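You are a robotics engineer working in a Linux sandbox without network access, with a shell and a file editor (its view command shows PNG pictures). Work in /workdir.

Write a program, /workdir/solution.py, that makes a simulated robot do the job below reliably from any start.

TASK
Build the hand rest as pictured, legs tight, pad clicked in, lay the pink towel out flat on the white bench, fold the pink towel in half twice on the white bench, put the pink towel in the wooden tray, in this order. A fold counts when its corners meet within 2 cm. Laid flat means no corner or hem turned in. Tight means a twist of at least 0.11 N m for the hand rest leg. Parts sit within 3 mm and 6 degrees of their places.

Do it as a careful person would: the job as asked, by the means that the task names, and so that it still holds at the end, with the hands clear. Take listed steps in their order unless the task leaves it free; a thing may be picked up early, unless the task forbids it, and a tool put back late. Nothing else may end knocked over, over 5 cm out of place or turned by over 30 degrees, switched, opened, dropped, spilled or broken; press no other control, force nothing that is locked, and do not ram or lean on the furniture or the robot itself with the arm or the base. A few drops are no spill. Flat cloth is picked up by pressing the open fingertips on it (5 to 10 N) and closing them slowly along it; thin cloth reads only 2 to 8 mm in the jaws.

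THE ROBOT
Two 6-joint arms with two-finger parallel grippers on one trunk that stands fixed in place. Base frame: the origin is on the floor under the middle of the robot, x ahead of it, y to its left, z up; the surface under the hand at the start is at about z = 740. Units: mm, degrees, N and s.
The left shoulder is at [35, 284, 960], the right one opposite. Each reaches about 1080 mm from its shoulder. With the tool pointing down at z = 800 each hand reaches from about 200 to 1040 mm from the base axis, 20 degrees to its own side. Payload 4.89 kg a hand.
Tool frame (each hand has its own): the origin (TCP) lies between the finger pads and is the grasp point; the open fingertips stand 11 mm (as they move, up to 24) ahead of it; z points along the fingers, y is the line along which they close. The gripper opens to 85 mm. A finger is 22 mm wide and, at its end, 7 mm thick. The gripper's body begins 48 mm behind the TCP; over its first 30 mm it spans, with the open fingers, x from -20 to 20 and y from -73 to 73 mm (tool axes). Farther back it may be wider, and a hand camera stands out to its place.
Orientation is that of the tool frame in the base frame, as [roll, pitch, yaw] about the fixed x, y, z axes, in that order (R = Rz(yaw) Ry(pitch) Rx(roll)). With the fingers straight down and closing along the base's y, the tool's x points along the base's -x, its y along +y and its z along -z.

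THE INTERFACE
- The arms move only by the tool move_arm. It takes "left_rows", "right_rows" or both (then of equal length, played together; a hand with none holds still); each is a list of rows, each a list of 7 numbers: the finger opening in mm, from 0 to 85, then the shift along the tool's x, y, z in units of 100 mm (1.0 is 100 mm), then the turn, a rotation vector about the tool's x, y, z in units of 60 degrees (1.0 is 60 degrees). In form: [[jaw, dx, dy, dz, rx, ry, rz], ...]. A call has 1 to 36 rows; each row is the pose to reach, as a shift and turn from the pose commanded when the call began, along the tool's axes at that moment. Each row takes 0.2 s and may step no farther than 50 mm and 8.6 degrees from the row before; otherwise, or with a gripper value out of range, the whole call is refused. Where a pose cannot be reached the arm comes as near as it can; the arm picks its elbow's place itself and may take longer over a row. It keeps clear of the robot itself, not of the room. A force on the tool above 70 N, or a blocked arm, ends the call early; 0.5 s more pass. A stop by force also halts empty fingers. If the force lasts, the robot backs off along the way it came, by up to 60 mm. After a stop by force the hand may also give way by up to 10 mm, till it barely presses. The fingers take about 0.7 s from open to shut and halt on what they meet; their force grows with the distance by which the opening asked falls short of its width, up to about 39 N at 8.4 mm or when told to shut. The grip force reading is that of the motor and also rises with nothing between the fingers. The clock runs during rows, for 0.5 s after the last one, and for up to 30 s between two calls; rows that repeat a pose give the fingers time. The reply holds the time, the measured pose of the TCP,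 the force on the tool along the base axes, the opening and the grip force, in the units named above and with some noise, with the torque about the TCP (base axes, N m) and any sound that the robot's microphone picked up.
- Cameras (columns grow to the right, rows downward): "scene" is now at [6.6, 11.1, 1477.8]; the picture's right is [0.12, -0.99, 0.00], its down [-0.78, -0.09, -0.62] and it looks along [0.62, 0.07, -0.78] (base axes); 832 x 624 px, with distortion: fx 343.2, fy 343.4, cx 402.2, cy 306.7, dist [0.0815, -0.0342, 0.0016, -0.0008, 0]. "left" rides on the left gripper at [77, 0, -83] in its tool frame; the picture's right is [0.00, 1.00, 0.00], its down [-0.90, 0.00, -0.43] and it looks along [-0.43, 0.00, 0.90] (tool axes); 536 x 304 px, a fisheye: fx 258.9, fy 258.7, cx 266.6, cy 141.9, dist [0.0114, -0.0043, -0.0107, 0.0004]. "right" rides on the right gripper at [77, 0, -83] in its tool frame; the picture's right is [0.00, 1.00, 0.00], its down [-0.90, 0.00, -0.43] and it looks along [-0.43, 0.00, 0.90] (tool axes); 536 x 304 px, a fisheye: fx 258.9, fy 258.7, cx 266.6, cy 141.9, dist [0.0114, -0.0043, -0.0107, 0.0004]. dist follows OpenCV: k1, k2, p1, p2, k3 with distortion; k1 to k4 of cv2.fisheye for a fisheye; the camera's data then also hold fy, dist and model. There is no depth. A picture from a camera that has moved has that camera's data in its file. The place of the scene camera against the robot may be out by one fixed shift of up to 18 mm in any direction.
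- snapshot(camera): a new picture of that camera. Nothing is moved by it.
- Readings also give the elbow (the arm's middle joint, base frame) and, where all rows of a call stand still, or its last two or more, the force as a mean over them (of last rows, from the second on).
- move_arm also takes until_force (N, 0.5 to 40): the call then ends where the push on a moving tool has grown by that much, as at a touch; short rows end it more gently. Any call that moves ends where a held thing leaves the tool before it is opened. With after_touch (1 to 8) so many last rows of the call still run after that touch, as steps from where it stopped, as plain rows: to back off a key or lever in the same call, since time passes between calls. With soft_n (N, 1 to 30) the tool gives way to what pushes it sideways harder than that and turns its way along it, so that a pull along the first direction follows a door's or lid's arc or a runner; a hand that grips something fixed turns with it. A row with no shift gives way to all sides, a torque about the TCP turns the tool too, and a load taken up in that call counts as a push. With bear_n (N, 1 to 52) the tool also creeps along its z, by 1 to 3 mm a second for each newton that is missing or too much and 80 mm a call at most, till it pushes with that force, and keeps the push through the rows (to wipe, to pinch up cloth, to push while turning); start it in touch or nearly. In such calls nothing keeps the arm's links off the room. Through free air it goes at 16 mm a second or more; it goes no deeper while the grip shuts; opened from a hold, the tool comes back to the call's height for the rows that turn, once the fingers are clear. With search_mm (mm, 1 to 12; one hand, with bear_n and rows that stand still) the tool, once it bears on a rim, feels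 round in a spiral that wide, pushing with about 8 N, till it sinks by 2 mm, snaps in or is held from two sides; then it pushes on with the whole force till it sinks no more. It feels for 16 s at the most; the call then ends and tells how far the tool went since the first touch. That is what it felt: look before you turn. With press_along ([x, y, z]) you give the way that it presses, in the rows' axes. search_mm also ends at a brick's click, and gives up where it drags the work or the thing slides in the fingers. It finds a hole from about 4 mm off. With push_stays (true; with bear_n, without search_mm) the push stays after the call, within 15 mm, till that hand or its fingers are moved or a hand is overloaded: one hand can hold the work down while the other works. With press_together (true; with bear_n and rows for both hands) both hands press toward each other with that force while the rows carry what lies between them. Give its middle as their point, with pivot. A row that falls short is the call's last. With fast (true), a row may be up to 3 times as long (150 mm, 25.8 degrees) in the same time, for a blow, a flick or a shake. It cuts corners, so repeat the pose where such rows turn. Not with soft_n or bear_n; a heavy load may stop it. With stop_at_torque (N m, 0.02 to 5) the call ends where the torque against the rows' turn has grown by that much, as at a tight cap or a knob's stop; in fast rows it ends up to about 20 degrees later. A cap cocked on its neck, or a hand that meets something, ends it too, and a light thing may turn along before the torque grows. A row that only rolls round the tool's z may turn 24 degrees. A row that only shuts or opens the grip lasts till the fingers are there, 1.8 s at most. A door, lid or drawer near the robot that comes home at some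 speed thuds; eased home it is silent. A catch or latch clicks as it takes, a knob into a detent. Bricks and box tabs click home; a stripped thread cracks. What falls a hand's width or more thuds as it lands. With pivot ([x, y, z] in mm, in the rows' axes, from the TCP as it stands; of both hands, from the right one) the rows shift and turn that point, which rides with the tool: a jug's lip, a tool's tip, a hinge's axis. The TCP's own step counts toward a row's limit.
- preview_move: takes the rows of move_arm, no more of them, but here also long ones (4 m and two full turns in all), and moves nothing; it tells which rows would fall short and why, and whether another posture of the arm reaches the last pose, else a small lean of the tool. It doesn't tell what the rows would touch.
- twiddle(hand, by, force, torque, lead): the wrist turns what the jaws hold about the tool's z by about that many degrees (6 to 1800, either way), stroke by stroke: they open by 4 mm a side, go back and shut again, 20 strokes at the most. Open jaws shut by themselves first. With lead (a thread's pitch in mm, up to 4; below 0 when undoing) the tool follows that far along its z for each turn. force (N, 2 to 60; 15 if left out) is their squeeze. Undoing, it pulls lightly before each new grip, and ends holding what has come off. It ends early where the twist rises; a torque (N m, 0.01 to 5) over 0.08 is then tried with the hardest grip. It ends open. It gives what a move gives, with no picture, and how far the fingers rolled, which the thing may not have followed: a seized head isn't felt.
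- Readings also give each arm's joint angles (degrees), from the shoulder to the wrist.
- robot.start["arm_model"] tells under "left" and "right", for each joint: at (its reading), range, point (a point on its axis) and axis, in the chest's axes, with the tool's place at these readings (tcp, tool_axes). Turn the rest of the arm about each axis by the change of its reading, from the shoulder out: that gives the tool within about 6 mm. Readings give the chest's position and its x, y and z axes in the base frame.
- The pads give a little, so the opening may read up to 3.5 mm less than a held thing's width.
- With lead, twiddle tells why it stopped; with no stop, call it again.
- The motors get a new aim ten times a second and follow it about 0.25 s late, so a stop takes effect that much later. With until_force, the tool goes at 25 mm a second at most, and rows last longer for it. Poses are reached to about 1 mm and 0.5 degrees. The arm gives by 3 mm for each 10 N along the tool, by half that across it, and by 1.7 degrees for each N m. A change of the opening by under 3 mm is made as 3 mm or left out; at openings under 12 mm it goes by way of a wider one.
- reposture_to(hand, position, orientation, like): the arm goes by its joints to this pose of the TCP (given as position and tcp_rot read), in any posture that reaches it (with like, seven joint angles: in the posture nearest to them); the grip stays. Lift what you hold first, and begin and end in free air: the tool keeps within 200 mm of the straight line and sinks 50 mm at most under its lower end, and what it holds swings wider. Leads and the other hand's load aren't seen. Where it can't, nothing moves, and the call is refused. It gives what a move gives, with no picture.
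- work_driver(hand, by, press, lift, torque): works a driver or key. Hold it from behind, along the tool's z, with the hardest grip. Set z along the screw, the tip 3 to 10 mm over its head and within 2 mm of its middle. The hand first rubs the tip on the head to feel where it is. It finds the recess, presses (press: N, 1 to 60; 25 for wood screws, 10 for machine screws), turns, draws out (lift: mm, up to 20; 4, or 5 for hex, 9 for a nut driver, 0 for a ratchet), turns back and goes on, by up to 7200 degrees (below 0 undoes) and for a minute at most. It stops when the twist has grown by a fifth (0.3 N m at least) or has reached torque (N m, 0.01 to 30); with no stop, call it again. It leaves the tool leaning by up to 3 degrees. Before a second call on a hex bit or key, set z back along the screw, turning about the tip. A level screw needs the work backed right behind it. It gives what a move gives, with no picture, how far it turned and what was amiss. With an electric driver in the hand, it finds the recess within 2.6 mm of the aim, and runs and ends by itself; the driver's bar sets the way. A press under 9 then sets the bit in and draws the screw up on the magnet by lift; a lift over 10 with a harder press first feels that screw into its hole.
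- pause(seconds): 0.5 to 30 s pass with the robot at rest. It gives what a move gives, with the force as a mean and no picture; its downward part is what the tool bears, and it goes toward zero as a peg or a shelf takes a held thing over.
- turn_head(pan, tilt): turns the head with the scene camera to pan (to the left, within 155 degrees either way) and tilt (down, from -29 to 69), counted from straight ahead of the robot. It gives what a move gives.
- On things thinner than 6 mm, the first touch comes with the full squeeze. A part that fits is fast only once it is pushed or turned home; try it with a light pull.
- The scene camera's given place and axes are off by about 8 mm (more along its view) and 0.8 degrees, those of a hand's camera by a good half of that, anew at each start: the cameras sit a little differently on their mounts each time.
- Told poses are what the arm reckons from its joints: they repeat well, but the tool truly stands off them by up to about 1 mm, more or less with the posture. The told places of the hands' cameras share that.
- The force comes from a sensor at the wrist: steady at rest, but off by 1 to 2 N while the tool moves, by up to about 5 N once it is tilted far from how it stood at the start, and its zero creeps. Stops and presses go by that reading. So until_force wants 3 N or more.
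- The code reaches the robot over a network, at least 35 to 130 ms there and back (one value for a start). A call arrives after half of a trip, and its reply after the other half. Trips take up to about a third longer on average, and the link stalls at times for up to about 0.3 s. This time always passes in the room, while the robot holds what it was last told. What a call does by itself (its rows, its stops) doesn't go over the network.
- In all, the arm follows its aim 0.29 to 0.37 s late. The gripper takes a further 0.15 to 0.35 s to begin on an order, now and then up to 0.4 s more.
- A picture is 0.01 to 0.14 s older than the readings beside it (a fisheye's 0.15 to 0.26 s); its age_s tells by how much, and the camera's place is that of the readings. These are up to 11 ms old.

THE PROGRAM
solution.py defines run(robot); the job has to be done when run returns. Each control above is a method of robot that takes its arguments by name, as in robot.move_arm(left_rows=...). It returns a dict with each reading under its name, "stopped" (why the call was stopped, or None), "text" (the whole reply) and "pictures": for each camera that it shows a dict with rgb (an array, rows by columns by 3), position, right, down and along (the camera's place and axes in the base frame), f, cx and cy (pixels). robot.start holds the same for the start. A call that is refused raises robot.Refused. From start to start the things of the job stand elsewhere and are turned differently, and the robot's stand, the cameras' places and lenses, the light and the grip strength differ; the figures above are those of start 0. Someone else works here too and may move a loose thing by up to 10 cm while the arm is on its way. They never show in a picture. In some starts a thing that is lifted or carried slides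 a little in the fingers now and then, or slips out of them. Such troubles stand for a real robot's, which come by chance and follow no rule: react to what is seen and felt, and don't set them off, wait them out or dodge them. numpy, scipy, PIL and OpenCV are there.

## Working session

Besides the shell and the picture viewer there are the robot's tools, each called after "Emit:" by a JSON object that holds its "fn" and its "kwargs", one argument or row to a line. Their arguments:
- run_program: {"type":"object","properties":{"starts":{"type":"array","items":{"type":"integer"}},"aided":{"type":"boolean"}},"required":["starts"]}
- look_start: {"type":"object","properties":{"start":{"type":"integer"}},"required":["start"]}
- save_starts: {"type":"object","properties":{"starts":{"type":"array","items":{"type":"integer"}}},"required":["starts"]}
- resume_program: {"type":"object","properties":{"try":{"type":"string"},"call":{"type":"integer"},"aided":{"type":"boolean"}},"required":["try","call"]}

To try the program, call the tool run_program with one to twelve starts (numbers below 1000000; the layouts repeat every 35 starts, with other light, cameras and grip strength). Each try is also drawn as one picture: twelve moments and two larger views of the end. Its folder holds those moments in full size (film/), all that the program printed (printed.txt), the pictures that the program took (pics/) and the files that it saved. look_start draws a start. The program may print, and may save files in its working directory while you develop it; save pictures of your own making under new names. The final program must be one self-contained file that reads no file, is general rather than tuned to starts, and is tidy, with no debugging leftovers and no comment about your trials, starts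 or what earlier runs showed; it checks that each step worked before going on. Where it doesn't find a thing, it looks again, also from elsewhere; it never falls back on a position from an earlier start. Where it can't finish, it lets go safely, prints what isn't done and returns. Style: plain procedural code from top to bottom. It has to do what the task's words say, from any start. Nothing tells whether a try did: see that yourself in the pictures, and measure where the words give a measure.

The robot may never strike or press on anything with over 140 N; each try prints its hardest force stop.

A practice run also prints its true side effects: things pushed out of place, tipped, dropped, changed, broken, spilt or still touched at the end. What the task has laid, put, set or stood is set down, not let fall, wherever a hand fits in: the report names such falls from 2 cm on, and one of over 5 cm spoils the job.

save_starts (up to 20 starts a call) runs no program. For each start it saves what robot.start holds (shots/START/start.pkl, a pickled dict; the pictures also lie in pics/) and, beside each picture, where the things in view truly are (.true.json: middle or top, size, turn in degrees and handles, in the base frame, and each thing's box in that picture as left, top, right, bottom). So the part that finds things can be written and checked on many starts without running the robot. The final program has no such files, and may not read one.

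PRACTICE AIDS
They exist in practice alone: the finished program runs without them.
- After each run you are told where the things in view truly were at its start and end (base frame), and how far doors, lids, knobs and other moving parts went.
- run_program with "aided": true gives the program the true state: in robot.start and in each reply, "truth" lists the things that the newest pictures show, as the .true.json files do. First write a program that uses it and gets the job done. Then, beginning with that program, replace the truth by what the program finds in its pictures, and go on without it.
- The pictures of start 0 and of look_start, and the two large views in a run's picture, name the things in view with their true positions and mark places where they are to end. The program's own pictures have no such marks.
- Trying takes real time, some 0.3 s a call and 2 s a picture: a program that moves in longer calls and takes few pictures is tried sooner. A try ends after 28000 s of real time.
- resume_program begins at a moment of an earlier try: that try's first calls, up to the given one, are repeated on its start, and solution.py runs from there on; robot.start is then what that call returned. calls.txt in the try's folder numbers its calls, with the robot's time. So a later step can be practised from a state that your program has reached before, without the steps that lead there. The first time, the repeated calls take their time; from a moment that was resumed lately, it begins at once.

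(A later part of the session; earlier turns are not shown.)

```bash
cd /workdir; cat src/a_motion.py src/b_vision.py
```

```text
import math

import cv2
import numpy as np
from scipy.optimize import least_squares
from scipy.spatial.transform import Rotation

HANDS = ('left', 'right')
BENCH_Z = 740.0
BOARD_Z = 746.0
BOARD = (340, 270)
BASE = (190, 66)
DECK = (210, 58)
PAD = (197, 50)
LEG = (24, 24)
TRAY = (270, 200)
TOWEL = (381, 279)
STUD_OFFSET = 65
LEG_TORQUE = 0.18
CAMERA_IN_TOOL = np.array([77.0, 0.0, -83.0])
MOUNT_SPREAD = np.array([2.5, 2.5, 4, 0.25, 0.25, 0.25, 0.1, 0.1, 0.2])
HAND_BALLS = np.array([[0, 22, 10, 12], [0, -22, 10, 12], [0, 45, -50, 27], [0, -45, -50, 27],
                       [77, 0, -83, 23], [0, 0, -100, 45], [0, 0, -200, 55]])
FINGERS_DOWN = np.diag([-1.0, 1.0, -1.0])

state = {}


def first_found(attempts, trouble):
    """The result of the first attempt that gives one. Attempts are made only as they are needed."""
    for result in attempts:
        if result is not None:
            return result
    raise RuntimeError(trouble)


# ---------------------------------------------------------------- geometry

def unit(v):
    return np.asarray(v, float) / np.linalg.norm(v)


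def way(degrees):
    return np.array([math.cos(math.radians(degrees)), math.sin(math.radians(degrees))])


def bearing(v):
    return math.degrees(math.atan2(v[1], v[0]))


def wrap(degrees, period=360):
    return (degrees + period / 2) % period - period / 2


def distance(a, b):
    return math.hypot(a[0] - b[0], a[1] - b[1])


def pose(xy, z, yaw=0.0, pitch=0.0, roll=0.0):
    """A pose of the TCP. At zero angles the fingers point down and the camera looks ahead.

    Pitch leans the fingers the way the camera looks, roll leans them to its left.
    """
    return np.array([xy[0], xy[1], z, yaw, pitch, roll], float)


def tool_axes(p):
    return Rotation.from_euler('ZYX', [p[3], -p[4], p[5]], degrees=True).as_matrix() @ FINGERS_DOWN


def shifted(p, by):
    return p + np.r_[by, np.zeros(6 - len(by))]


def tips_at(p, opening=0):
    """The pose that brings the middle of the fingertips, not the TCP, to p."""
    lead = math.sqrt(57 ** 2 - (opening / 2 - 5.5) ** 2) - 32.6
    return shifted(p, -lead * tool_axes(p)[:, 2])


# ---------------------------------------------------------------- motion

def reading(hand, name):
    return np.array(state['reply'][f'{hand}_{name}'], float)


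def measured(hand):
    axes = Rotation.from_euler('xyz', reading(hand, 'tcp_rot'), degrees=True).as_matrix()
    yaw, nod, roll = Rotation.from_matrix(axes @ FINGERS_DOWN).as_euler('ZYX', degrees=True)
    return np.r_[reading(hand, 'position'), yaw, -nod, roll]


def aim(hand):
    return state['aim'][hand].copy()


def take_reply(reply, goals):
    """Keeps track of the commanded poses, which rows count from. A loaded arm lags behind its own."""
    state['reply'] = reply
    for hand, goal in goals.items():
        now, force = measured(hand), reading(hand, 'wrist_force')
        if np.linalg.norm(force) > 4:
            along = tool_axes(now)[:, 2]
            now = shifted(now, -0.15 * (force + along * (force @ along)))
        miss = now - goal
        miss[3] = wrap(miss[3])
        arrived = np.linalg.norm(miss[:3]) < 1.5 and np.linalg.norm(miss[3:]) < 1
        state['aim'][hand] = goal + miss * (0.25 if arrived else 1)
    return reply


def row(start, goal, opening):
    back = tool_axes(start).T
    turn = Rotation.from_matrix(back @ tool_axes(goal)).as_rotvec(degrees=True)
    return np.r_[opening, back @ (goal - start)[:3] / 100, turn / 60].tolist()


def can_reach(goals):
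    rows = {f'{hand}_rows': [row(aim(hand), p, 40) for p in np.linspace(aim(hand), goal, 5)[1:]]
            for hand, goal in goals.items()}
    return 'fall short' not in state['robot'].preview_move(**rows)['text']


def play(tracks, **options):
    """Runs {hand: [(pose, opening), ...]} row by row; it ends early if a call is stopped."""
    for first in range(0, len(next(iter(tracks.values()))), 36):
        rows, goals = {}, {}
        for hand, track in tracks.items():
            start, part = aim(hand), track[first:first + 36]
            if np.linalg.norm(part[0][0][:3] - start[:3]) > 49 or np.linalg.norm(part[0][0][3:] - start[3:]) > 8.5:
                return state['reply']
            rows[f'{hand}_rows'] = [row(start, p, opening) for p, opening in part]
            goals[hand], state['opening'][hand] = part[-1]
        if take_reply(state['robot'].move_arm(**rows, **options), goals)['stopped']:
            break
    return state['reply']


def move(paths, opening=None, step=40, hold=0, **options):
    """Takes the hands together through {hand: [pose, ...]}; tells whether they got to the end."""
    tracks = {hand: [] for hand in paths}
    last = {hand: aim(hand) for hand in paths}
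    for goals in zip(*paths.values()):
        legs = {hand: goal - last[hand] for hand, goal in zip(paths, goals)}
        count = 1 + int(max(max(np.linalg.norm(leg[:3]) / step, np.linalg.norm(leg[3:]) / 7) for leg in legs.values()))
        for hand, leg in legs.items():
            jaw = state['opening'][hand] if opening is None else opening
            tracks[hand] += [(last[hand] + leg * (i + 1) / count, jaw) for i in range(count)]
            last[hand] = last[hand] + leg
    reply = play({hand: track + track[-1:] * hold for hand, track in tracks.items()}, **options)
    return not reply['stopped'] and all(np.linalg.norm((aim(hand) - last[hand])[:3]) < 6 for hand in paths)


def fingers(hands, openings, **options):
    return play({hand: [(aim(hand), opening) for opening in openings] for hand in hands}, **options)


def travel(goals, opening=None, clear=905, hold=0):
    """Goes to {hand: pose} by way of a height that clears everything on the work surface."""
    paths = {}
    for hand, goal in goals.items():
        up, over = aim(hand), goal.copy()
        up[2], over[2] = max(up[2], clear), max(over[2], clear)
        paths[hand] = [up, over, goal]
    return move(paths, opening, hold=hold)


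def park(*hands):
    return travel({hand: pose((340, 470 if hand == 'left' else -600), 1080) for hand in hands}, 85)


def begin(robot):
    state.update(robot=robot, reply=robot.pause(seconds=0.5), cast={})
    state['aim'] = {hand: measured(hand) for hand in HANDS}
    state['opening'] = {hand: 85 for hand in HANDS}
    state['mount'] = {camera: np.zeros(len(MOUNT_SPREAD)) for camera in (*HANDS, 'scene')}


# ---------------------------------------------------------------- pictures

def develop(camera, raw):
    """A picture with its colours scaled so that the bench is white, and the fingers blanked out.

    A close picture that shows too little of the bench keeps the colour cast of the one before.
    """
    rgb = raw['rgb'].astype(np.float32)
    pixels = rgb[::4, ::4].reshape(-1, 3)
    white = np.median(pixels[np.argsort(pixels.min(1))[-len(pixels) // 4:]], axis=0)
    if raw['position'][2] > 1100 or abs(white / white[1] - state['cast'][camera]).max() < 0.05:
        state['cast'][camera] = white / white[1]
    rgb /= white[1] * state['cast'][camera]
    if camera in HANDS:
        v, u = np.mgrid[:rgb.shape[0], :rgb.shape[1]]
        aside, below = abs(u - raw['cx']) - 0.78 * state['opening'][camera], v - raw['cy']
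        rgb[(aside > 0) & (below > 22 + 0.5 * np.maximum(aside - 54, 0)) | (below > 130)] = np.nan
    return dict(raw, camera=camera, rgb=rgb, position=np.array(raw['position'], float),
                axes=np.array([raw['right'], raw['down'], raw['along']], float))


def photo(camera):
    return develop(camera, state['robot'].snapshot(camera=camera)['pictures'][camera])


def glance(pan):
    state['robot'].turn_head(pan=pan, tilt=55)
    return photo('scene')


def look(hand, at, height, yaw=0.0, slant=0.0):
    """A picture of a place on the bench from that height, clear of the fingers."""
    eye = pose(at[:2] - way(yaw) * height * math.tan(math.radians(slant)), BOARD_Z + height, yaw, slant - 14.5)
    travel({hand: shifted(eye, -tool_axes(eye) @ CAMERA_IN_TOOL)}, 85 if state['opening'][hand] else 0, hold=2)
    return photo(hand)


def project(picture, points, mount=None):
    mount = state['mount'][picture['camera']] if mount is None else mount
    twist, sag = Rotation.from_rotvec([mount[3:6], [*mount[6:8], 0]], degrees=True).as_matrix()
    q = ((points - picture['position']) @ (sag @ picture['axes'].T) - mount[:3]) @ twist
    k = picture['dist']
    off_axis = np.hypot(q[..., 0], q[..., 1]) + 1e-9
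    angle = np.arctan2(off_axis, q[..., 2])
    if picture['model'] == 'fisheye':
        scale = angle * np.polyval([k[3], k[2], k[1], k[0], 1], np.minimum(angle, 1.3) ** 2) / off_axis
        x, y = q[..., 0] * scale, q[..., 1] * scale
    else:
        r = np.tan(np.minimum(angle, 1.03))
        x, y = q[..., 0] * r / off_axis, q[..., 1] * r / off_axis
        scale = np.polyval([k[4], k[1], k[0], 1], r ** 2) + 2 * (k[2] * y + k[3] * x)
        x, y = x * scale + k[3] * r ** 2, y * scale + k[2] * r ** 2
    return np.stack([picture['f'] * x + picture['cx'], picture['fy'] * y + picture['cy']], -1)


def colours_at(picture, pixels):
    return cv2.remap(picture['rgb'], pixels.astype(np.float32), None, cv2.INTER_LINEAR, borderValue=(np.nan,) * 3)


def grid(middle, half, cell):
    x, y = (np.arange(m - h, m + h, cell) for m, h in zip(middle, half))
    return np.stack(np.meshgrid(x, y, indexing='ij'), -1)


def top_view(picture, places, z):
    """The colours that a picture shows at a grid of places at height z; NaN where it shows nothing."""
    return colours_at(picture, project(picture, np.dstack([places, np.full(places.shape[:2], z)])))


def seen_as(test, pictures, places, z):
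    return np.any([test(top_view(picture, places, z)) for picture in pictures], 0)


def tints(rgb):
    return np.log((rgb[..., 0] + 0.03) / (rgb[..., 1] + 0.03)), np.log((rgb[..., 2] + 0.03) / (rgb[..., 1] + 0.03))


def is_pink(rgb):
    red, blue = tints(rgb)
    return (red > 0.15) & (blue > 0.15 * red) & (blue < 0.8 * red) & (rgb[..., 0] > 0.15)


def is_purple(rgb):
    red, blue = tints(rgb)
    return (blue > 0.08) & (blue > 0.8 * red) & (red > -0.03) & (rgb[..., 2] - rgb[..., 1] > 0.05)


def is_yellow(rgb):
    red, blue = tints(rgb)
    return (red - blue > 0.25) & (blue < -0.1) & (rgb[..., 0] > 0.15)


def is_pad(rgb):
    red, blue = tints(cv2.GaussianBlur(rgb, (3, 3), 0))
    return (red > 0.028) & (red < 0.15) & (red - blue > 0.02) & (blue > -0.14) & (rgb[..., 1] > 0.4)


def darkness(rgb):
    return -rgb[..., 1]


def yellowness(rgb):
    return rgb[..., 0] - rgb[..., 2]


def blush(rgb):
    return 5 * (rgb[..., 0] - 0.7 * rgb[..., 1] - 0.3 * rgb[..., 2]) + 0.4 * np.minimum(rgb[..., 1], 0.6)


# ---------------------------------------------------------------- rigid things

def block(size, low, high, rounding=0.0):
    """Points on the rims of an upright block with rounded corners."""
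    rim = [np.sign(way(a)) * (np.array(size) / 2 - rounding) + rounding * way(a) for a in np.arange(7.5, 360, 15)]
    return np.unique([[*point, z] for point in rim for z in (low, high)], axis=0)


def placed(points, place):
    """Points of a thing in the base frame. A place is [x, y, yaw], or [x, y, yaw, pitch, roll, rise]."""
    x, y, *turn, rise = np.r_[place, np.zeros(6 - len(place))]
    return Rotation.from_euler('ZYX', turn, degrees=True).apply(points - [0, 0, 760]) + [x, y, 760 + rise]


def outline(picture, shape, place, shade, reach):
    """Looks for a convex shape's outline within reach (pixels) of where it is expected.

    Gives points of the shape, the pixels where its shade falls off, the outward directions there,
    and the share of the outline that was found.
    """
    corners = project(picture, placed(shape, place))
    hull = cv2.convexHull(corners.astype(np.float32), returnPoints=False).ravel()
    points = np.vstack([np.linspace(shape[i], shape[j], 1 + int(distance(corners[i], corners[j]) / 1.5), endpoint=False)
                        for i, j in zip(hull, np.roll(hull, -1))])
    pixels = project(picture, placed(points, place))
    tangent = np.roll(pixels, -1, 0) - np.roll(pixels, 1, 0)
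    normals = tangent[:, ::-1] * [1, -1] / (np.linalg.norm(tangent, axis=1)[:, None] + 1e-9)
    steps = np.arange(-reach - 3, reach + 3.1, 0.25)
    profiles = shade(colours_at(picture, pixels[:, None] + steps[:, None] * normals[:, None]))
    seen = np.isfinite(profiles).all(1)
    fall = -np.gradient(cv2.GaussianBlur(np.nan_to_num(profiles) * seen[:, None], (0, 0), 4, sigmaY=1.2), 0.25, axis=1)
    best = 12 + np.argmax(fall[:, 12:-12], axis=1)
    good = seen & (fall[np.arange(len(best)), best] > 0.02) & (abs(steps[best]) < reach - 0.3)
    return points[good], (pixels + steps[best][:, None] * normals)[good], normals[good], good.mean()


def misses(picture, found, place, mount=None):
    points, pixels, normals, _ = found
    return ((project(picture, placed(points, place), mount) - pixels) * normals).sum(1)


def fit(pictures, shape, place, shade, reaches=(8, 4, 2.5)):
    """Refines a thing's place by its outline; also gives the share of the outline that agrees."""
    guess = place = np.array(place, float)
    for reach in reaches:
        found = [outline(picture, shape, place, shade, reach) for picture in pictures]

        def errors(v):
            return np.concatenate([misses(p, f, v[:-1]) - v[-1] for p, f in zip(pictures, found)]
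                                  + [(v[:-1] - guess) / [30, 30, 30, 5, 5, 2][:len(guess)], v[-1:]])

        result = least_squares(errors, np.r_[place, 0], loss='cauchy', f_scale=reach / 5)
        place = result.x[:-1]
    close = abs(result.fun[:-len(result.x)] + result.x[-1]) < 1.8
    return place, close.sum() / max(len(close), 1) * np.mean([f[3] for f in found])


def match_block(mask, places, size):
    """The place where a rectangle best covers the mask with none of it round about, and its score."""
    cell = places[1, 0, 0] - places[0, 0, 0]
    half = (math.hypot(*size) // (2 * cell) + 7) * cell
    offsets = grid((0, 0), (half, half), cell)[1:, 1:]
    best = (-1, None)
    for yaw in range(-90, 90, 3):
        outside = outside_block(offsets, np.array([0, 0, yaw]), size)
        body, rim = outside < 0, (outside > 1) & (outside < 10)
        score = cv2.filter2D(mask.astype(np.float32), -1, body / body.sum() - 0.5 * rim / rim.sum(),
                             borderType=cv2.BORDER_CONSTANT)
        if score.max() > best[0]:
            best = (score.max(), np.r_[places.reshape(-1, 2)[score.argmax()], yaw])
    return best[::-1]


def outside_block(points, place, size):
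    """How far points lie outside a rectangle (below 0: inside)."""
    offsets = np.asarray(points)[..., :2] - place[:2]
    return np.maximum(abs(offsets @ way(place[2])) - size[0] / 2, abs(offsets @ way(place[2] + 90)) - size[1] / 2)


def spot_board(pictures):
    places = grid((560, -150), (450, 600), 5)
    purple = cv2.medianBlur(seen_as(is_purple, pictures, places, BOARD_Z).astype(np.uint8), 3)
    place, score = match_block(cv2.morphologyEx(purple, cv2.MORPH_CLOSE, np.ones((25, 25))), places, BOARD)
    return place if score > 0.5 else None


def calibrate(pictures, board):
    """Works out how a camera really sits on its mount, and the board's place, from the board's outline."""
    shape = block(BOARD, BENCH_Z + 1, BOARD_Z - 1, 12)
    apparent = [fit([picture], shape, board, darkness, (16, 8, 4))[0] for picture in pictures]
    values = np.r_[board, np.zeros(len(MOUNT_SPREAD))]
    for reach in (7, 4, 2.5):
        found = [outline(picture, shape, place, darkness, reach) for picture, place in zip(pictures, apparent)]

        def errors(v):
            edges = np.concatenate([misses(p, f, v[:3], v[3:]) - v[-1] for p, f in zip(pictures, found)])
            return np.r_[np.arctan(edges * 4 / reach), v[3:] / MOUNT_SPREAD]

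        result = least_squares(errors, values)
        values = result.x
        state['mount'][pictures[0]['camera']] = values[3:]
        apparent = [values[:3]] * len(pictures)
    return values[:3], np.mean(abs(result.fun) < 0.8) * np.mean([f[3] for f in found])
```

```bash
cd /workdir; cat src/d_cloth.py src/e_fold.py; cat dev/r2.py
```

```text
# ---------------------------------------------------------------- seeing the towel

def lane(along=0.0, across=0.0):
    """A place on the free stretch of bench left of the work board, counted from the middle of its near end."""
    side = max(state['board'][1] + BOARD[1] / 2, state['rest'][1] + 40)
    return np.array([max(state['board'][0] - 180, 280) + along, side + 165 + across])


def trace_towel(pictures, z):
    """The rim of the towel's footprint as points 2 mm apart, anticlockwise. What stands higher is carved away."""
    places = grid(np.mean([picture['position'][:2] for picture in pictures], 0), (450, 400), 1.25)
    views = [top_view(picture, places, z) for picture in pictures]
    pink, unseen = np.array([is_pink(view) for view in views]), np.isnan(views)[..., 0]
    mask = (pink.any(0) & (pink | unseen).all(0)).astype(np.uint8)
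    mask = cv2.medianBlur(cv2.morphologyEx(mask, cv2.MORPH_CLOSE, np.ones((3, 3))), 5)
    rim = max(cv2.findContours(mask, cv2.RETR_EXTERNAL, cv2.CHAIN_APPROX_NONE)[0], key=cv2.contourArea, default=None)
    if rim is None or cv2.contourArea(rim) < 3000:
        return None
    rim = places[rim[:, 0, 1], rim[:, 0, 0]]
    rim = np.mean([np.roll(rim, shift, 0) for shift in (-1, 0, 1)], 0)
    along = np.r_[0, np.cumsum(np.linalg.norm(np.diff(rim, axis=0), axis=1))]
    return np.stack([np.interp(np.arange(0, along[-1], 2), along, column) for column in rim.T], 1)


def find_towel(near, spread=110, height=420, z=743):
    """Looks at the towel from three sides, and from farther apart if it isn't there. The arm keeps off the wall."""
    sides, yaw = np.array([(-0.7, 1), (0.7, 0), (-0.7, -1)]), 90 if near[1] < lane(0, 150)[1] else -90
    sightings = (trace_towel([look('left', near + side * wide, high, yaw) for side in sides], z)
                 for wide, high in ((spread, height), (140, 470)))
    return first_found(sightings, 'the towel is not in sight')


def straight_run(rim):
    """How many points of the rim, from its first one on, lie nearly in a line."""
    for count in range(10, len(rim)):
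        run = rim[4:count] - rim[4]
        if abs(run @ way(bearing(run[-1]) + 90)).max() > 2 + 0.05 * count:
            return count
    return len(rim)


def corners_of(rim):
    """The points of the rim that stick out, each with a mark for how much it looks like a corner of the towel."""
    back, ahead = rim - np.roll(rim, 14, 0), np.roll(rim, -14, 0) - rim
    turn = np.array([wrap(bearing(a) - bearing(b)) for a, b in zip(ahead, back)])
    corners = []
    for index in np.flatnonzero((turn > 40) & (turn == np.max([np.roll(turn, k) for k in range(-12, 13)], 0))):
        sides = [np.roll(rim, -index, 0), np.roll(rim, -index - 1, 0)[::-1]]
        runs = [straight_run(side) for side in sides]
        starts = [side[4:12].mean(0) for side in sides]
        ways = [unit(side[16:24].mean(0) - start) for side, start in zip(sides, starts)]
        angle = np.clip(wrap(bearing(ways[1]) - bearing(ways[0]) - 90) + 90, 5, 175)
        apex = starts[0] + ways[0] * np.linalg.lstsq(np.c_[ways[0], -ways[1]], starts[1] - starts[0], rcond=None)[0][0]
        blunt = distance(apex, rim[index])
        square = math.exp(-((angle - 88) / 25) ** 2 - (blunt / 15) ** 2) * min(min(runs) / 50, 1) ** 2
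        sharp = np.clip((turn[index] - 50) / 55, 0, 1)
        corners.append({'point': apex if blunt < 6 else rim[index], 'mark': max(square, 0.6 * sharp),
                        'inward': unit(unit(ahead[index]) - unit(back[index])),
                        'sides': [side[:run] for side, run in zip(sides, runs)]})
    return corners


def rectangle(rim):
    """The tightest rectangle round the rim: its place, its size, and how far the rim falls short of it."""
    middle, size, yaw = cv2.minAreaRect(rim.astype(np.float32))
    box = cv2.boxPoints((middle, size, yaw))
    border = np.vstack([np.linspace(a, b, 20) for a, b in zip(box, np.roll(box, 1, 0))])
    shortfall = np.linalg.norm(border[:, None] - rim, axis=2).min(1).max()
    return np.r_[middle, wrap(yaw + 90 * (size[0] < size[1]), 180)], np.sort(size)[::-1], shortfall


def lies_flat(rim):
    _, size, shortfall = rectangle(rim)
    marks = [corner['mark'] for corner in corners_of(rim)]
    return abs(size - TOWEL).max() < 10 and shortfall < 13 and len(marks) == 4 and min(marks) > 0.7


def grip_choices(rim):
    """Pairs of places to pinch, the best first: the ends of a short hem, else two corners."""
    corners, choices = corners_of(rim), []
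    for number, corner in enumerate(corners):
        for side, turn in zip(corner['sides'], (90, -90)):
            if len(side) > 110:
                other = min(corners, key=lambda other: distance(other['point'], side[-1]))
                whole = distance(other['point'], side[-1]) < 25 and len(side) < 152
                end = other['point'] if whole else side[:135][-1]
                along = unit(end - corner['point'])
                inward = 14 * way(bearing(along) + turn)
                margin = 16 if whole and other['mark'] > 0.7 else 30
                choices.append((1 + corner['mark'] + (other['mark'] if whole else -0.2),
                                [corner['point'] + 16 * along + inward, end - margin * along + inward]))
        for other in corners[:number]:
            choices.append((corner['mark'] + other['mark'] - (distance(corner['point'], other['point']) > 400),
                            [c['point'] + 20 * c['inward'] for c in (corner, other)]))
    return [grips for _, grips in sorted(choices, key=lambda choice: -choice[0])]


# ---------------------------------------------------------------- handling the towel

def hand_balls(p):
    return p[:3] + HAND_BALLS[:, :3] @ tool_axes(p).T


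def has_room(poses):
    """Whether hands in these poses keep off the hand rest, the tray, what stands behind it, and each other."""
    radii, balls = HAND_BALLS[:, 3], [hand_balls(p) for p in poses.values()]
    obstacles = [(state['rest'], (DECK[0], BASE[1]), 859), (state['tray'], TRAY, 768),
                 *((np.r_[state['board'][:2] + at, 0], (200, 400), 1005) for at in ((280, 665), (390, 570)))]
    gaps = [np.maximum(outside_block(centres, place, size), centres[:, 2] - top) - radii
            for centres in balls for place, size, top in obstacles]
    if len(balls) == 2:
        gaps.append(np.linalg.norm(balls[0][:, None] - balls[1], axis=2) - radii[:, None] - radii)
        wrists = balls[0][-1] - balls[1][-1]
        gaps.append(np.linalg.norm(wrists) - 120 - 80 * abs(unit(wrists)[0]))
    return min(np.min(gap) for gap in gaps) > 4


def pinch_poses(grips):
    """Ways to set one or two hands on these places, the best first: closing across the line between them."""
    if len(grips) == 1:
        return [{hand: tips_at(pose(grips[0], 748, yaw), 40)} for hand in HANDS for yaw in (0, 90, -90, 45, -45)]
    left, right = grips if -15 <= bearing(grips[0] - grips[1]) < 165 else grips[::-1]
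    line = bearing(left - right)
    right_yaws = [(line, 1)] + [(max(line - 180, -100), -1)] * (line > 55)
    return [{'left': tips_at(pose(left, 748, min(line, 145), left_lean), 40),
             'right': tips_at(pose(right, 748, yaw, sign * right_lean), 40)}
            for left_lean, right_lean in ((0, 0), (-7, 7), (-14, 14), (-18, -18)) for yaw, sign in right_yaws]


def holding_cloth(hands):
    return [hand for hand in hands if reading(hand, 'width') > 2]


def towel_unmoved(hand, rim):
    """Whether a last look shows no bare bench where the towel was found."""
    places = grid(aim(hand), (220, 220), 3)
    rgb = top_view(photo(hand), places, 743)
    inside = cv2.fillPoly(np.zeros(rgb.shape[:2], np.uint8), [np.int32((rim - places[0, 0])[:, ::-1] / 3)], 1)
    return not cv2.erode(inside & ~is_pink(rgb) & (rgb[..., 1] > 0.6), np.ones((4, 4))).any()


def pinch(poses, rim, opening=40):
    """Presses the open fingertips on the cloth, closes them slowly and lifts; gives the hands that have cloth."""
    hover = {hand: shifted(p, [0, 0, 30]) for hand, p in poses.items()}
    if not travel(hover, opening, hold=2) or not all(towel_unmoved(hand, rim) for hand in poses):
        return []
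    move({hand: [p] for hand, p in poses.items()}, step=5, until_force=5)
    fingers(poses, [opening] * 3 + list(range(opening - 10, 14, -10)) + [0], bear_n=6)
    move({hand: [shifted(aim(hand), [0, 0, 40])] for hand in poses}, step=15)
    return holding_cloth(poses)


def release(hands):
    """Opens the fingers and draws them out of the cloth along their own length."""
    move({hand: [shifted(aim(hand), [0, 0, 4])] for hand in hands}, 35, hold=2)
    move({hand: [shifted(aim(hand), -50 * tool_axes(aim(hand))[:, 2])] for hand in hands}, step=15)


def carry(paths, step):
    """Takes cloth through {hand: [pose, ...]}. If it slips from one hand they go on, so that the other lays it down."""
    for goals in zip(*paths.values()):
        stage = {hand: [goal] for hand, goal in zip(paths, goals)}
        if not move(stage, step=step) and 'left the tool' in (state['reply']['stopped'] or ''):
            move(stage, step=step)


def hold_up(hands):
    """Lifts the towel clear over the lane, square to it, and pulls it taut; gives the span between the hands."""
    starts = {hand: aim(hand) for hand in hands}
    middle = np.mean([p[:2] for p in starts.values()], 0)
    turn = 90 - bearing(starts['left'] - starts['right']) if len(hands) == 2 else -starts[hands[0]][3]
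    top = 1160 if len(hands) == 2 else 1250
    carry({hand: [pose(middle + share * (lane(90) - middle)
                       + distance(p, middle) * way(bearing(p[:2] - middle) + share * turn), z, p[3] + share * turn, p[4])
                  for share, z in ((0, 930), (0.4, top), (1, top))] for hand, p in starts.items()}, 35)
    if len(holding_cloth(hands)) < 2:
        return 0
    move({hand: [np.r_[lane(90, across), aim(hand)[2:]]] for hand, across in zip(HANDS, (230, -230))},
         step=3, until_force=3)
    return distance(aim('left'), aim('right')) - 8


def drag_along(hands, span):
    """Lowers the hanging towel till its lower edge lies down, and draws the rest out along the lane."""
    hang = 345 if span else 420
    lean = np.interp(span, (100, 170), (12, 0)) if span else 0
    stages = [(-10, 814 + hang), (-5, 774 + hang), (90, 714 + hang), (min(hang, 400), 812 if span else 785)]
    sides = {'left': 1, 'right': -1}
    carry({hand: [pose(lane(along, sides[hand] * span / 2), z, aim(hand)[3], -lean * sides[hand] * np.sign(aim(hand)[3]))
                  for along, z in stages] for hand in hands}, 28)


def drag_across(span):
    """The same for a hold that is wider than the lane: the hands line up along it and draw the towel across."""
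    hang = np.interp(span, (340, 420), (290, 245))
    along = 35 + span / 2
    stages = [(150, 30, 1160, 60, 0), (200, 70, 1120, 30, 10), (along, hang - 115, 790 + hang, 0, 25),
              (along, hang - 125, 745 + hang, 0, 25), (along, hang - 200, 700 + hang, 0, 15), (along, -105, 785, 0, -20)]
    carry({hand: [tips_at(pose(lane(x, y) + side * span / 2 * way(line), z - 24, line, pitch * (1 - line / 90), roll))
                  for x, y, z, line, roll in stages] for hand, side, pitch in (('left', 1, 20), ('right', -1, 0))}, 28)


def spread_out(rim, tried):
    """Takes the towel by the best of its corners that have not been tried, and lays it down anew."""
    singles = [[corner['point'] + 20 * corner['inward']]
               for corner in sorted(corners_of(rim), key=lambda corner: -corner['mark'])]
    fresh = [grips for grips in grip_choices(rim) + singles
             if not any(len(old) == len(grips) and np.allclose(np.sort(old, 0), np.sort(grips, 0), atol=14) for old in tried)]
    grips, poses = first_found(((grips, poses) for grips in fresh + singles for poses in pinch_poses(grips)
                                if has_room(poses) and can_reach(poses)), 'the towel offers no hold')
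    tried.append(grips)
    step_aside([hand for hand in HANDS if hand not in poses])
    hands = pinch(poses, rim)
    step_aside([hand for hand in poses if hand not in hands])
    if hands:
        span = hold_up(hands)
        held = holding_cloth(hands)
        step_aside([hand for hand in hands if hand not in held])
        if len(held) == 2 and span > 285:
            drag_across(span)
        elif held:
            drag_along(held, span * (len(held) - 1))
        release(hands)
    step_aside(['right'])


def step_aside(hands):
    if hands:
        travel({hand: pose(lane(120, 330 if hand == 'left' else -420), 1060) for hand in hands}, 85)


def find_tray():
    places = grid(lane(150, 400), (330, 330), 4)
    for across, yaw in ((350, 0), (350, -90), (420, -45)):
        place, score = match_block(seen_as(is_yellow, [look('left', lane(150, across), 450, yaw)], places, 760),
                                   places, TRAY)
        if score > 0.5:
            picture = look('left', place, 430, -90)
            place, _ = match_block(seen_as(is_yellow, [picture], places, 768), places, TRAY)
            place, quality = fit([picture], block(TRAY, BENCH_Z, 768), place, yellowness)
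            if quality > 0.5:
                return place
    raise RuntimeError('the tray is not in sight')


# ---------------------------------------------------------------- folding

TRIM = {'first': 0.0, 'second': 0.0, 'across': 8.0, 'spine': 14, 'across3': 5, 'lean2': 35}


def lay_doubled(ends, lean, hang, lead):
    """Lays down cloth that hangs from its crease, which is drawn to the hands' right till it comes to the ends.

    The loose edges touch down first and are dragged straight. Tells whether the hands still held it at the end.
    """
    stages = [(hang + lead, hang + 60), (hang + lead, hang + lead / 4), (hang - 30, hang - 28), (50, 75), (0, 15)]
    paths = {hand: [tips_at(pose(end[:2] + back * way(end[3] + 90), end[2] + up, end[3], end[4], lean))
                    for back, up in stages] for hand, end in ends.items()}
    carry({hand: [np.r_[aim(hand)[:2], path[0][2], aim(hand)[3:]], *path] for hand, path in paths.items()}, 18)
    held = len(holding_cloth(ends)) == len(ends)
    release(ends)
    return held


def fold_lengthwise(rim):
    """Lifts the flat towel by both ends of its middle line and lays it down doubled."""
    place, _, _ = rectangle(rim)
    corners = sorted((corner['point'] for corner in corners_of(rim)), key=lambda point: point @ way(place[2]))
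    near, far = np.mean(corners[:2], 0), np.mean(corners[2:], 0)
    yaw = bearing(far - near)
    aside = TRIM['first'] * way(yaw + 90)
    near_hand, far_hand = HANDS if lane()[1] < 60 else HANDS[::-1]
    grips = {near_hand: near + 20 * way(yaw) + aside, far_hand: far - 20 * way(yaw) + aside}
    hands = pinch({hand: tips_at(pose(grip, 747, yaw), 40) for hand, grip in grips.items()}, rim)
    if len(hands) == 2:
        span = distance(*grips.values())
        lay_doubled({near_hand: pose(lane(20, -25), BENCH_Z), far_hand: pose(lane(20 + span, -25), BENCH_Z)},
                    30, 125, 55)
    elif hands:
        put_back(hands)
    part_hands()


def put_back(hands):
    move({hand: [shifted(aim(hand), [0, 0, -32])] for hand in hands}, step=15)
    release(hands)


def part_hands():
    travel({hand: pose(lane(120, 150 if hand == 'left' else -420), 1060) for hand in HANDS}, 85)


def fold_across(rim):
    """Lifts the doubled towel by its middle and lays it down doubled again."""
    place, size, _ = rectangle(rim)
    yaw = place[2] + 90
    middle = place[:2] + TRIM['second'] * way(place[2])
    if TRIM['across'] == 'two':
        spots = {'left': (size[1] / 2 - 22, -15), 'right': (size[1] / 2 - 122, 19)}
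    else:
        spots = {'left': (TRIM['across'], 0)}
    hands = pinch({hand: tips_at(pose(middle + aside * way(yaw), 752, yaw, pitch), 50)
                   for hand, (aside, pitch) in spots.items()}, rim, 50)
    if hands:
        lay_doubled({hand: pose(lane(235, 20 + spots[hand][0]), BENCH_Z, 90, spots[hand][1]) for hand in hands},
                    TRIM['lean2'], 172, 100)
    step_aside(['right'])


def by_spine(rim, to, z, lead):
    place, size, _ = rectangle(rim)
    grip = place[:2] + (size[0] / 2 - TRIM['spine']) * way(place[2]) + TRIM['across3'] * way(place[2] + 90)
    if pinch({'left': tips_at(pose(grip, 754, place[2] + 90, 0, 20), 55)}, rim, 55):
        lay_doubled({'left': pose(to[:2] + 82 * way(to[2]) + TRIM['across3'] * way(to[2] + 90), z, to[2] + 90)}, 20, 172, lead)


def put_in_tray(rim):
    """Takes the folded towel by its crease and lays it down in the tray."""
    state['tray'] = find_tray()
    by_spine(rim, state['tray'], BOARD_Z, 60)
STARTS = {0: [534.0, 455.0], 1: [527.0, 393.0], 2: [538.0, 502.0], 3: [489.0, 362.0], 4: [504.0, 504.0], 5: [475.0, 437.0], 6: [382.0, 307.0], 7: [583.0, 401.0], 8: [505.0, 545.0], 9: [503.0, 459.0], 10: [531.0, 380.0], 11: [610.0, 482.0], 12: [561.0, 460.0], 13: [495.0, 567.0], 14: [569.0, 373.0], 15: [479.0, 342.0], 16: [515.0, 518.0], 17: [459.0, 530.0], 18: [518.0, 337.0], 19: [399.0, 386.0], 20: [626.0, 356.0], 21: [435.0, 495.0], 22: [537.0, 417.0], 23: [497.0, 481.0], 24: [508.0, 450.0], 25: [534.0, 546.0], 26: [420.0, 452.0], 27: [536.0, 347.0], 28: [540.0, 508.0], 29: [551.0, 352.0], 30: [457.0, 451.0], 31: [536.0, 386.0], 32: [557.0, 322.0], 33: [498.0, 409.0], 34: [484.0, 389.0]}
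def which(robot):
    p = np.array([t for t in robot.start['truth'] if t['name'] == 'wooden tray' and 'centre' in t][0]['centre'][:2])
    return min(STARTS, key=lambda s: np.linalg.norm(p-STARTS[s]))
def _corners(tag):
    t = _json.loads(open('towel.jsonl').readlines()[-1])[1]; C = np.array(t['own_corners'])
    D = np.linalg.norm(C[:, None, :2] - C[:, :2], axis=2)
    if tag == 'fold1': C = C[np.lexsort((C[:, 2], C[:, 0] > C[:, 0].mean()))]; print('RESULT fold1 top-bottom', _s(C[1]-C[0]), _s(C[3]-C[2]), t['lies_open'])
    elif tag == 'flat': print('RESULT flat', t['lies_open'], t['top_z'])
    else:
        C = C[np.argsort(C[:, 2])]; a = state['tray'][2] if 'tray' in tag else 0; R = np.array([[*way(a), 0], [*way(a+90), 0], [0, 0, 1]])
        print('RESULT', tag, 'spread %.0f' % D.max(), _json.dumps(((C - np.r_[C[:, :2].mean(0), C[0, 2]]) @ R.T).round().astype(int).tolist()).replace(' ', ''), t['lies_open'], t['top_z'])
def lay_flat():
    tried = []
    for attempt in range(8):
        rim = find_towel(lane(170))
        if lies_flat(rim): print('RESULT attempts', attempt); return rim
        spread_out(rim, tried)
    raise RuntimeError('not flat')
def run(robot):
    V = ([0, 2, 4, 6, 7, 11, 18, 19, 23, 3, 5, 10, which(robot)].index(which(robot))) % 12
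    TRIM['across'] = ['two', 25, 42][V % 3]; TRIM['first'] = [0, 5][V // 3 % 2]; TRIM['second'] = [0, 3][V // 6]
    A3 = [(45, 25, 8), (28, 45, 35)][V % 2]
    print('RESULT variant', TRIM, A3)
    begin(_Robot(robot))
    try:
        survey()
        state['rest'] = np.r_[state['board'][:2] + [45, 92], 0]
        state['tray'] = find_tray()
        rim = lay_flat(); _corners('flat')
        fold_lengthwise(rim); rim = find_towel(lane(190, 45), 60, 400, 745); _corners('fold1')
        fold_across(rim); rim = find_towel(lane(150, 20), 50, 330, 748); _corners('fold2')
        for a in A3[:2]:
            TRIM['across3'] = a
            look('left', lane(70, 60), 130, 0, 40)
            by_spine(rim, np.r_[lane(150, 10), 0], BENCH_Z, 80); rim = find_towel(lane(150, 20), 50, 330, 748); _corners(f'carry{a}')
        TRIM['across3'] = A3[2]
        put_in_tray(rim); rim = find_towel(state['tray'][:2], 50, 330, 754); rectangle(rim); _corners(f'tray{A3[2]}')
        _print('done')
    except Exception as e:
        print(_tb.format_exc()); _print('FAILED', e)
```

Emit:
{"fn": "resume_program", "kwargs": {
  "try": "017_start5",
  "call": 107,
  "aided": true
}}

```text
start 5: the program crashed; ended at 299 s after 38 calls; force stops 0; side effects: none; picture: runs/018_start5/film.png
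truly, at the start (base frame, mm): hand rest deck middle [545.0, -247.0, 754.0], turned 0.0 degrees; hand rest leg middle [415.0, -151.0, 780.0], turned -154.0 degrees; hand rest leg middle [362.0, -260.0, 780.0], turned 89.0 degrees; wrist pad middle [476.0, -326.0, 762.0], turned -179.0 degrees; pink towel middle [467.0, 148.0, 768.0], its own corners [[403.0, 237.0, 743.0], [520.0, 153.0, 743.0], [387.0, 107.0, 743.0], [473.0, 269.0, 746.0]], 22% lying open; white bench top [695.0, 90.0, 740.0], turned 90.0 degrees; wooden tray top [475.0, 437.0, 746.0], turned -104.0 degrees; leaflet middle [802.0, 430.0, 873.0], turned -96.0 degrees; purple work board middle [500.0, -245.0, 747.0], turned -90.0 degrees; hand rest base middle [545.0, -153.0, 756.0], turned 0.0 degrees; wooden tray middle [475.0, 437.0, 754.0], turned -104.0 degrees
truly, at the end (base frame, mm): hand rest deck middle [545.0, -247.0, 754.0], turned 0.0 degrees; hand rest leg middle [415.0, -151.0, 780.0], turned -154.0 degrees; hand rest leg middle [362.0, -260.0, 780.0], turned 89.0 degrees; wrist pad middle [476.0, -326.0, 762.0], turned -179.0 degrees; pink towel middle [483.0, 85.0, 751.0], its own corners [[464.0, 150.0, 747.0], [357.0, 175.0, 747.0], [370.0, 179.0, 750.0], [463.0, 143.0, 743.0]], 33% lying open; white bench top [695.0, 90.0, 740.0], turned 90.0 degrees; wooden tray top [475.0, 437.0, 746.0], turned -104.0 degrees; wooden tray middle [475.0, 437.0, 754.0], turned -104.0 degrees; hand rest base middle [545.0, -153.0, 756.0], turned 0.0 degrees; purple work board middle [500.0, -245.0, 747.0], turned -90.0 degrees; leaflet middle [802.0, 430.0, 873.0], turned -96.0 degrees
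Traceback (most recent call last):
  File "solution.py", line 1014, in run
    corner_carry(state['tray'], 746); C, t = tc(); look('left', state['tray'], 260, 0); report('tray', state['tray'][2])
                 ~~~~~^^^^^^^^
KeyError: 'tray'
```

```bash
cd /workdir; cat src/c_rest.py; cat dev/hook.py dev/L dev/R dev/ed.py
```

```text
def survey():
    """Finds the work board and sets each hand's camera true on it."""
    park(*HANDS)
    rough = first_found((spot_board([glance(pan)]) for pan in (-15, -45, 20)), 'the work board is not in sight')
    sightings = (spot_board([look('right', rough, 460, yaw) for yaw in (0, side)]) for side in (-90, 90))
    state['board'] = first_found(sightings, 'the work board is not in sight')
    views = {'right': [((0, 0), 450, -90), ((-130, 30), 240, 0), ((40, 90), 220, 90), ((0, 0), 450, 90)],
             'left': [((0, 0), 400, -90, 25), ((-130, 160), 280, 0), ((0, 110), 300, 90)]}
    for hand in ('right', 'left'):
        park(*(other for other in HANDS if other != hand))
        results = (calibrate([look(hand, state['board'][:2] + at, height + higher, *angles)
                              for at, height, *angles in views[hand]], state['board']) for higher in (0, 25))
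        state['board'] = first_found((board for board, quality in results if quality > 0.42),
                                     f'the {hand} camera cannot make out the work board')
    park('left')


# ---------------------------------------------------------------- the hand rest

def overviews():
    """Pairs of pictures of the work board and what lies round it. What glares in one shows in the other."""
    for yaw, offsets in ((0, ((-70, 90), (60, -110))), (-90, ((-60, 110), (40, -110))), (90, ((60, 70), (-70, -150)))):
        yield [look('right', state['board'][:2] + offset, 440, yaw) for offset in offsets]


def close_looks(place, height, along=0):
    """Two pictures of a long part from opposite sides, so that the camera's errors cancel."""
    return [look('right', place[:2] + side * along * way(place[2]), height, np.clip(place[2] + side * 90, -105, 140), 5)
            for side in (1, -1)]


def find_plate(name, size, low, high):
    """The place of the base or the deck."""
    places = grid(state['board'], (300, 250), 3)
    for pictures in overviews():
        mask = seen_as(is_yellow, pictures, places, high)
        place, score = match_block(mask, places, DECK)
        if size == BASE:
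            place, score = match_block(mask & (outside_block(places, place, DECK) > 6), places, BASE)
        if score > 0.6:
            place, quality = fit(close_looks(place, high - BOARD_Z + 220), block(size, low, high), place, yellowness)
            if quality > 0.6:
                return place
    raise RuntimeError(f'the {name} is not in sight')


def find_pad():
    """The pad's place with its tilt, since it may hang over the edge of the board."""
    places = grid(state['board'], (330, 330), 3)
    for pictures in overviews():
        place, score = match_block(seen_as(is_pad, pictures, places, 772), places, PAD)
        if score > 0.5:
            close = close_looks(place, 280, 70)
            place, quality = fit(close, block(PAD, 748, 776, 7), np.r_[place, 0, 0, 0], blush, (12, 6, 4, 2.5))
            if quality > 0.4:
                return place
    raise RuntimeError('the pad is not in sight')


def spot_legs(pictures):
    """Rough places of the legs: small patches that are brass from the foot to the top."""
    places, score, legs = grid(state['board'], (300, 250), 2), 0, []
    for picture in pictures:
        _, labels, stats, _ = cv2.connectedComponentsWithStats(is_yellow(picture['rgb']).astype(np.uint8))
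        brass = dict(picture, rgb=(stats[:, cv2.CC_STAT_AREA] < 1500)[labels].astype(np.float32))
        levels = [cv2.blur(np.nan_to_num(top_view(brass, places, z)), (11, 11)) for z in (750, 778, 805)]
        score = np.maximum(score, np.mean(levels, 0))
    while score.max() > 0.7:
        legs.append(places.reshape(-1, 2)[score.argmax()])
        score[np.linalg.norm(places - legs[-1], axis=2) < 28] = 0
    return legs


def find_leg(base):
    """A grip on the loose leg nearest to the base, turned so that the fingers miss the other leg."""
    for pictures in overviews():
        legs = [leg for leg in spot_legs(pictures) if outside_block(leg, base, BASE) > 0]
        for leg in sorted(legs, key=lambda leg: outside_block(leg, base, BASE)):
            for side in (90, 0):
                close = look('right', leg, 230, side, 20)
                place, quality = fit([close], block(LEG, 746, 806, 12), np.r_[leg, 0], yellowness)
                for yaw in (0, 40, -40, 90) if quality > 0.5 else ():
                    room = [outside_block(other, np.r_[leg, yaw], (22, 100)) for other in legs if other is not leg]
                    if min(room, default=99) > 18 and can_reach({'right': pose(leg - 45 * way(yaw), 795, yaw)}):
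                        return pose(place, 800, yaw)
    raise RuntimeError('no loose leg is in sight')


def holds(width):
    return abs(reading('right', 'width') - width) < 4


def let_go(width):
    fingers(['right'], [width + 6, width + 20, width + 20])
    move({'right': [shifted(aim('right'), [0, 0, 60])]}, step=20)


def part_unmoved(grip, size):
    """Whether a last look shows the part all over the place where it was found."""
    picture, places = photo('right'), grid(grip, (110, 110), 2)
    inside = outside_block(places, grip[[0, 1, 3]], size) < -5
    rgb = np.vstack([top_view(picture, places, z) for z in (BOARD_Z + 4, grip[2] - 6)])
    seen = np.vstack([inside, inside]) & (rgb[..., 1] > 0.15)
    missing = seen & ~is_yellow(rgb) & ~is_pad(rgb) & (rgb[..., 1] < 1.03)
    return missing.sum() <= 0.07 * seen.sum()


def grasp(grip, size):
    """Takes hold of a part from above; tells whether it is in the fingers."""
    travel({'right': shifted(grip, [*-45 * way(grip[3]), 55])}, 85, hold=2)
    if not part_unmoved(grip, size):
        return False
    move({'right': [shifted(grip, [0, 0, 45])]}, size[1] + 20, step=15)
    if move({'right': [grip]}, step=5, until_force=6):
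        fingers(['right'], [size[1] + 12, size[1] + 4, 0])
        if holds(size[1]):
            return True
    let_go(size[1])
    return False


def touch_down(goal, width, hover):
    """Carries the part over the goal and lowers it till it touches; gives its height over the goal."""
    travel({'right': shifted(goal, [0, 0, hover])}, clear=goal[2] + hover)
    if holds(width):
        move({'right': [shifted(goal, [0, 0, -12])]}, step=3, until_force=4)
    return measured('right')[2] - goal[2] if holds(width) else -math.inf


def feel_for_seat(goal, beside, width):
    """Lowers the part to its seat. A touch beside the seat first tells how far it has slid in the fingers."""
    slide = touch_down(beside, width, 42)
    if slide < -9:
        return False
    goal = shifted(goal, [0, 0, slide])
    if touch_down(goal, width, 14) > 2:
        fingers(['right'], [0] * 3, bear_n=9, search_mm=5)
        move({'right': [np.r_[measured('right')[:3], goal[3:]]]})
    return holds(width) and abs(measured('right')[2] - goal[2]) < 2.5


def seat(grip, goal, beside, size):
    """Takes a part to its seat and keeps hold of it there. A part that won't sit is put back."""
    width = size[1]
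    if not grasp(grip, size):
        return False
    if feel_for_seat(goal, beside, width):
        return True
    if holds(width):
        move({'right': [shifted(aim('right'), [0, 0, 45])]}, step=5)
        touch_down(grip, width, 45)
    let_go(width)
    return False


def screw_on_leg(end):
    """Screws a loose leg tight on the stud at that end of the base; gives the stud's place."""
    base = find_plate('base', BASE, 747, 756.5)
    grip = find_leg(base)
    stud, inward = (base[:2] + end * offset * way(base[2]) for offset in (STUD_OFFSET, STUD_OFFSET - 22))
    if not seat(grip, pose(stud, 815, grip[3]), pose(inward, 811, grip[3]), LEG):
        return None
    for _ in range(3):
        reply = state['robot'].twiddle(hand='right', by=1800, lead=1.25, torque=LEG_TORQUE)
        if take_reply(reply, {'right': aim('right')})['stopped']:
            break
    joints = reading('right', 'joint angles')
    wrist = joints[0] - joints[6]
    state['aim']['right'][3] = wrist + wrap(measured('right')[3] - wrist)
    let_go(LEG[1])
    if 'rose to the torque' not in (reply['stopped'] or ''):
        raise RuntimeError('a leg does not come tight')
    return stud


def lay_deck():
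    """Sets the deck on the pegs of the legs; gives its place there."""
    base = find_plate('base', BASE, 747, 756.5)
    deck = find_plate('deck', DECK, 746, 762)
    on_pegs = pose(base[:2] + 15 * way(base[2]), 848, base[2])
    if not seat(pose(deck, 768.5, deck[2]), pose(base, 839, base[2]), on_pegs, DECK):
        return None
    let_go(DECK[1])
    return base


def click_pad():
    """Presses the pad into the deck's rim till it clicks; gives its place there."""
    deck = find_plate('deck', DECK, 817, 833)
    pad = find_pad()
    on_rim = pose(deck, 866, deck[2] + 12)
    if not seat(pose(pad, 779 + pad[5], pad[2], -pad[3]), pose(deck, 862, deck[2]), on_rim, PAD):
        return None
    clicked = any('snap' in fingers(['right'], [0] * 8, bear_n=push)['text'] for push in (28, 36))
    let_go(PAD[1])
    if not clicked:
        raise RuntimeError('the pad does not click in')
    return deck


def build_hand_rest():
    for end in (1, -1):
        first_found((screw_on_leg(end) for _ in range(4)), 'a leg does not go on its stud')
    first_found((lay_deck() for _ in range(4)), 'the deck does not go on the legs')
    state['rest'] = first_found((click_pad() for _ in range(4)), 'the pad does not go into the deck')
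    park('right')

# ======== dev hooks
import time as _time, traceback as _tb, pickle as _pk, json as _json
_print = print
def print(*a):
    with open('log.txt', 'a') as f: _print(*a, file=f)
np.set_printoptions(precision=1, suppress=True, linewidth=250)
_T = {}; _depth = [0]; _n = [0]
def _s(v):
    if isinstance(v, dict): return '<pic>' if 'rgb' in v else '<reply>' if 'stopped' in v else '{' + ','.join(f'{k}:{_s(x)}' for k, x in v.items()) + '}'
    if isinstance(v, np.ndarray): return str([round(float(x), 1) for x in v.ravel()]).replace(' ', '') if v.size <= 12 else f'<{v.shape}>'
    if isinstance(v, (list, tuple)): return '(' + ' '.join(_s(x) for x in v[:8]) + ')'
    if isinstance(v, float): return f'{v:.2f}'
    if callable(v): return v.__name__
    return str(v)
def _truth(r):
    for t in r.get('truth') or []:
        if 'centre' not in t: continue
        if t['name'] == 'pink towel':
            key = [t.get('own_corners'), t.get('top_z'), t.get('lies_open')]
            with open('towel.jsonl', 'a') as f: _print(_json.dumps([_n[0], t]), file=f)
            if _T.get(t['name']) != key: print('      TRUE towel', str([[int(x) for x in c] for c in key[0]]).replace(' ', ''), key[1:])
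            _T[t['name']] = key; continue
        key = np.array(t['centre'] + [t.get('tilt', 0), 0 if 'leg' in t['name'] else t.get('yaw', 0) % 180])
        old = _T.setdefault(t['name'], [])
        if not any(abs(key - o).max() < 1.5 for o in old):
            if old or any(k in t['name'] for k in ('rest', 'pad', 'tray', 'board')): print('      TRUE', t['name'], t['centre'], t.get('yaw'), t.get('tilt'))
            old.append(key)
class _Robot:
    def __init__(s, r): s.r = r; s.start = r.start; s.Refused = r.Refused; _truth(r.start)
    def __getattr__(s, name):
        def call(**k):
            r = getattr(s.r, name)(**k); _n[0] += 1; _truth(r)
            if name == 'preview_move': return r
            opts = {a: b for a, b in k.items() if 'rows' not in a}
            extra = [l[:150] for l in r['text'].split('\n') if any(w in l for w in ('heard', 'rolled', 'short', 'reach', 'other arm', 'slid', 'left the'))]
            if name == 'snapshot': print(f'      #{_n[0]} snap', k['camera'], *extra)
            elif opts or r['stopped'] or extra:
                hs = [h for h in HANDS if h + '_rows' in k or k.get('hand') == h]
                print(f'      #{_n[0]} t{r["t"]:.0f}', opts, *[f'{h[0]} {_s(np.array(r[h+"_position"]))} F{_s(np.array(r[h+"_wrist_force"]))} w{r[h+"_width"]}' for h in hs], (r['stopped'] or '')[:110], *[e for e in extra if not e.startswith('stopped')])
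            return r
        return call
def _trace(name):
    f = globals()[name]
    def g(*a, **k):
        _depth[0] += 1
        try: out = f(*a, **k)
        finally: _depth[0] -= 1
        print(' ' * _depth[0] + name, _s(a), '->', _s(out)); return out
    globals()[name] = g
for _name in 'calibrate match_block fit spot_legs grasp touch_down seat screw_on_leg lay_deck click_pad find_tray pinch hold_up drag_across drag_along part_unmoved towel_unmoved can_reach lay_doubled fold_lengthwise fold_across put_in_tray rectangle'.split():
    if _name in globals(): _trace(_name)
#!/bin/bash
grep -v "snap \|darkness" /workdir/runs/$1/log.txt | sed 's/<([0-9, ]*)>//g; s/(<pic>[ <pic>]*)//; s/stopped in row \([0-9]*\) ([a-z]* hand): /row\1 /; s/the force on the tool changed.*/TOUCH/; s/; the commanded.*//; s/^ *//' | cut -c1-${2:-200}
#!/bin/bash
for r in /workdir/runs/$1_start*; do echo "## ${r##*start} spans: $(grep -h '^ *hold_up' $r/log.txt | awk '{printf "%d ", $NF}')"; grep -h "RESULT\|blocked\|fell short\|left the\|Error" $r/log.txt | sed "s/RESULT //; s/'//g; s/, spine.*}//" | cut -c1-190; done
import os; os.chdir('/workdir')
def sub(f,a,b):
    s=open(f).read(); assert s.count(a)==1,(f,a,s.count(a)); open(f,'w').write(s.replace(a,b))
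def between(f,a,b,new):
    s=open(f).read(); i=s.index(a); j=s.index(b,i) if b else len(s); open(f,'w').write(s[:i]+new+s[j:])
A,B,C,D,F,Z=['src/'+x for x in ('a_motion.py','b_vision.py','c_rest.py','d_cloth.py','e_fold.py','z_run.py')]
```

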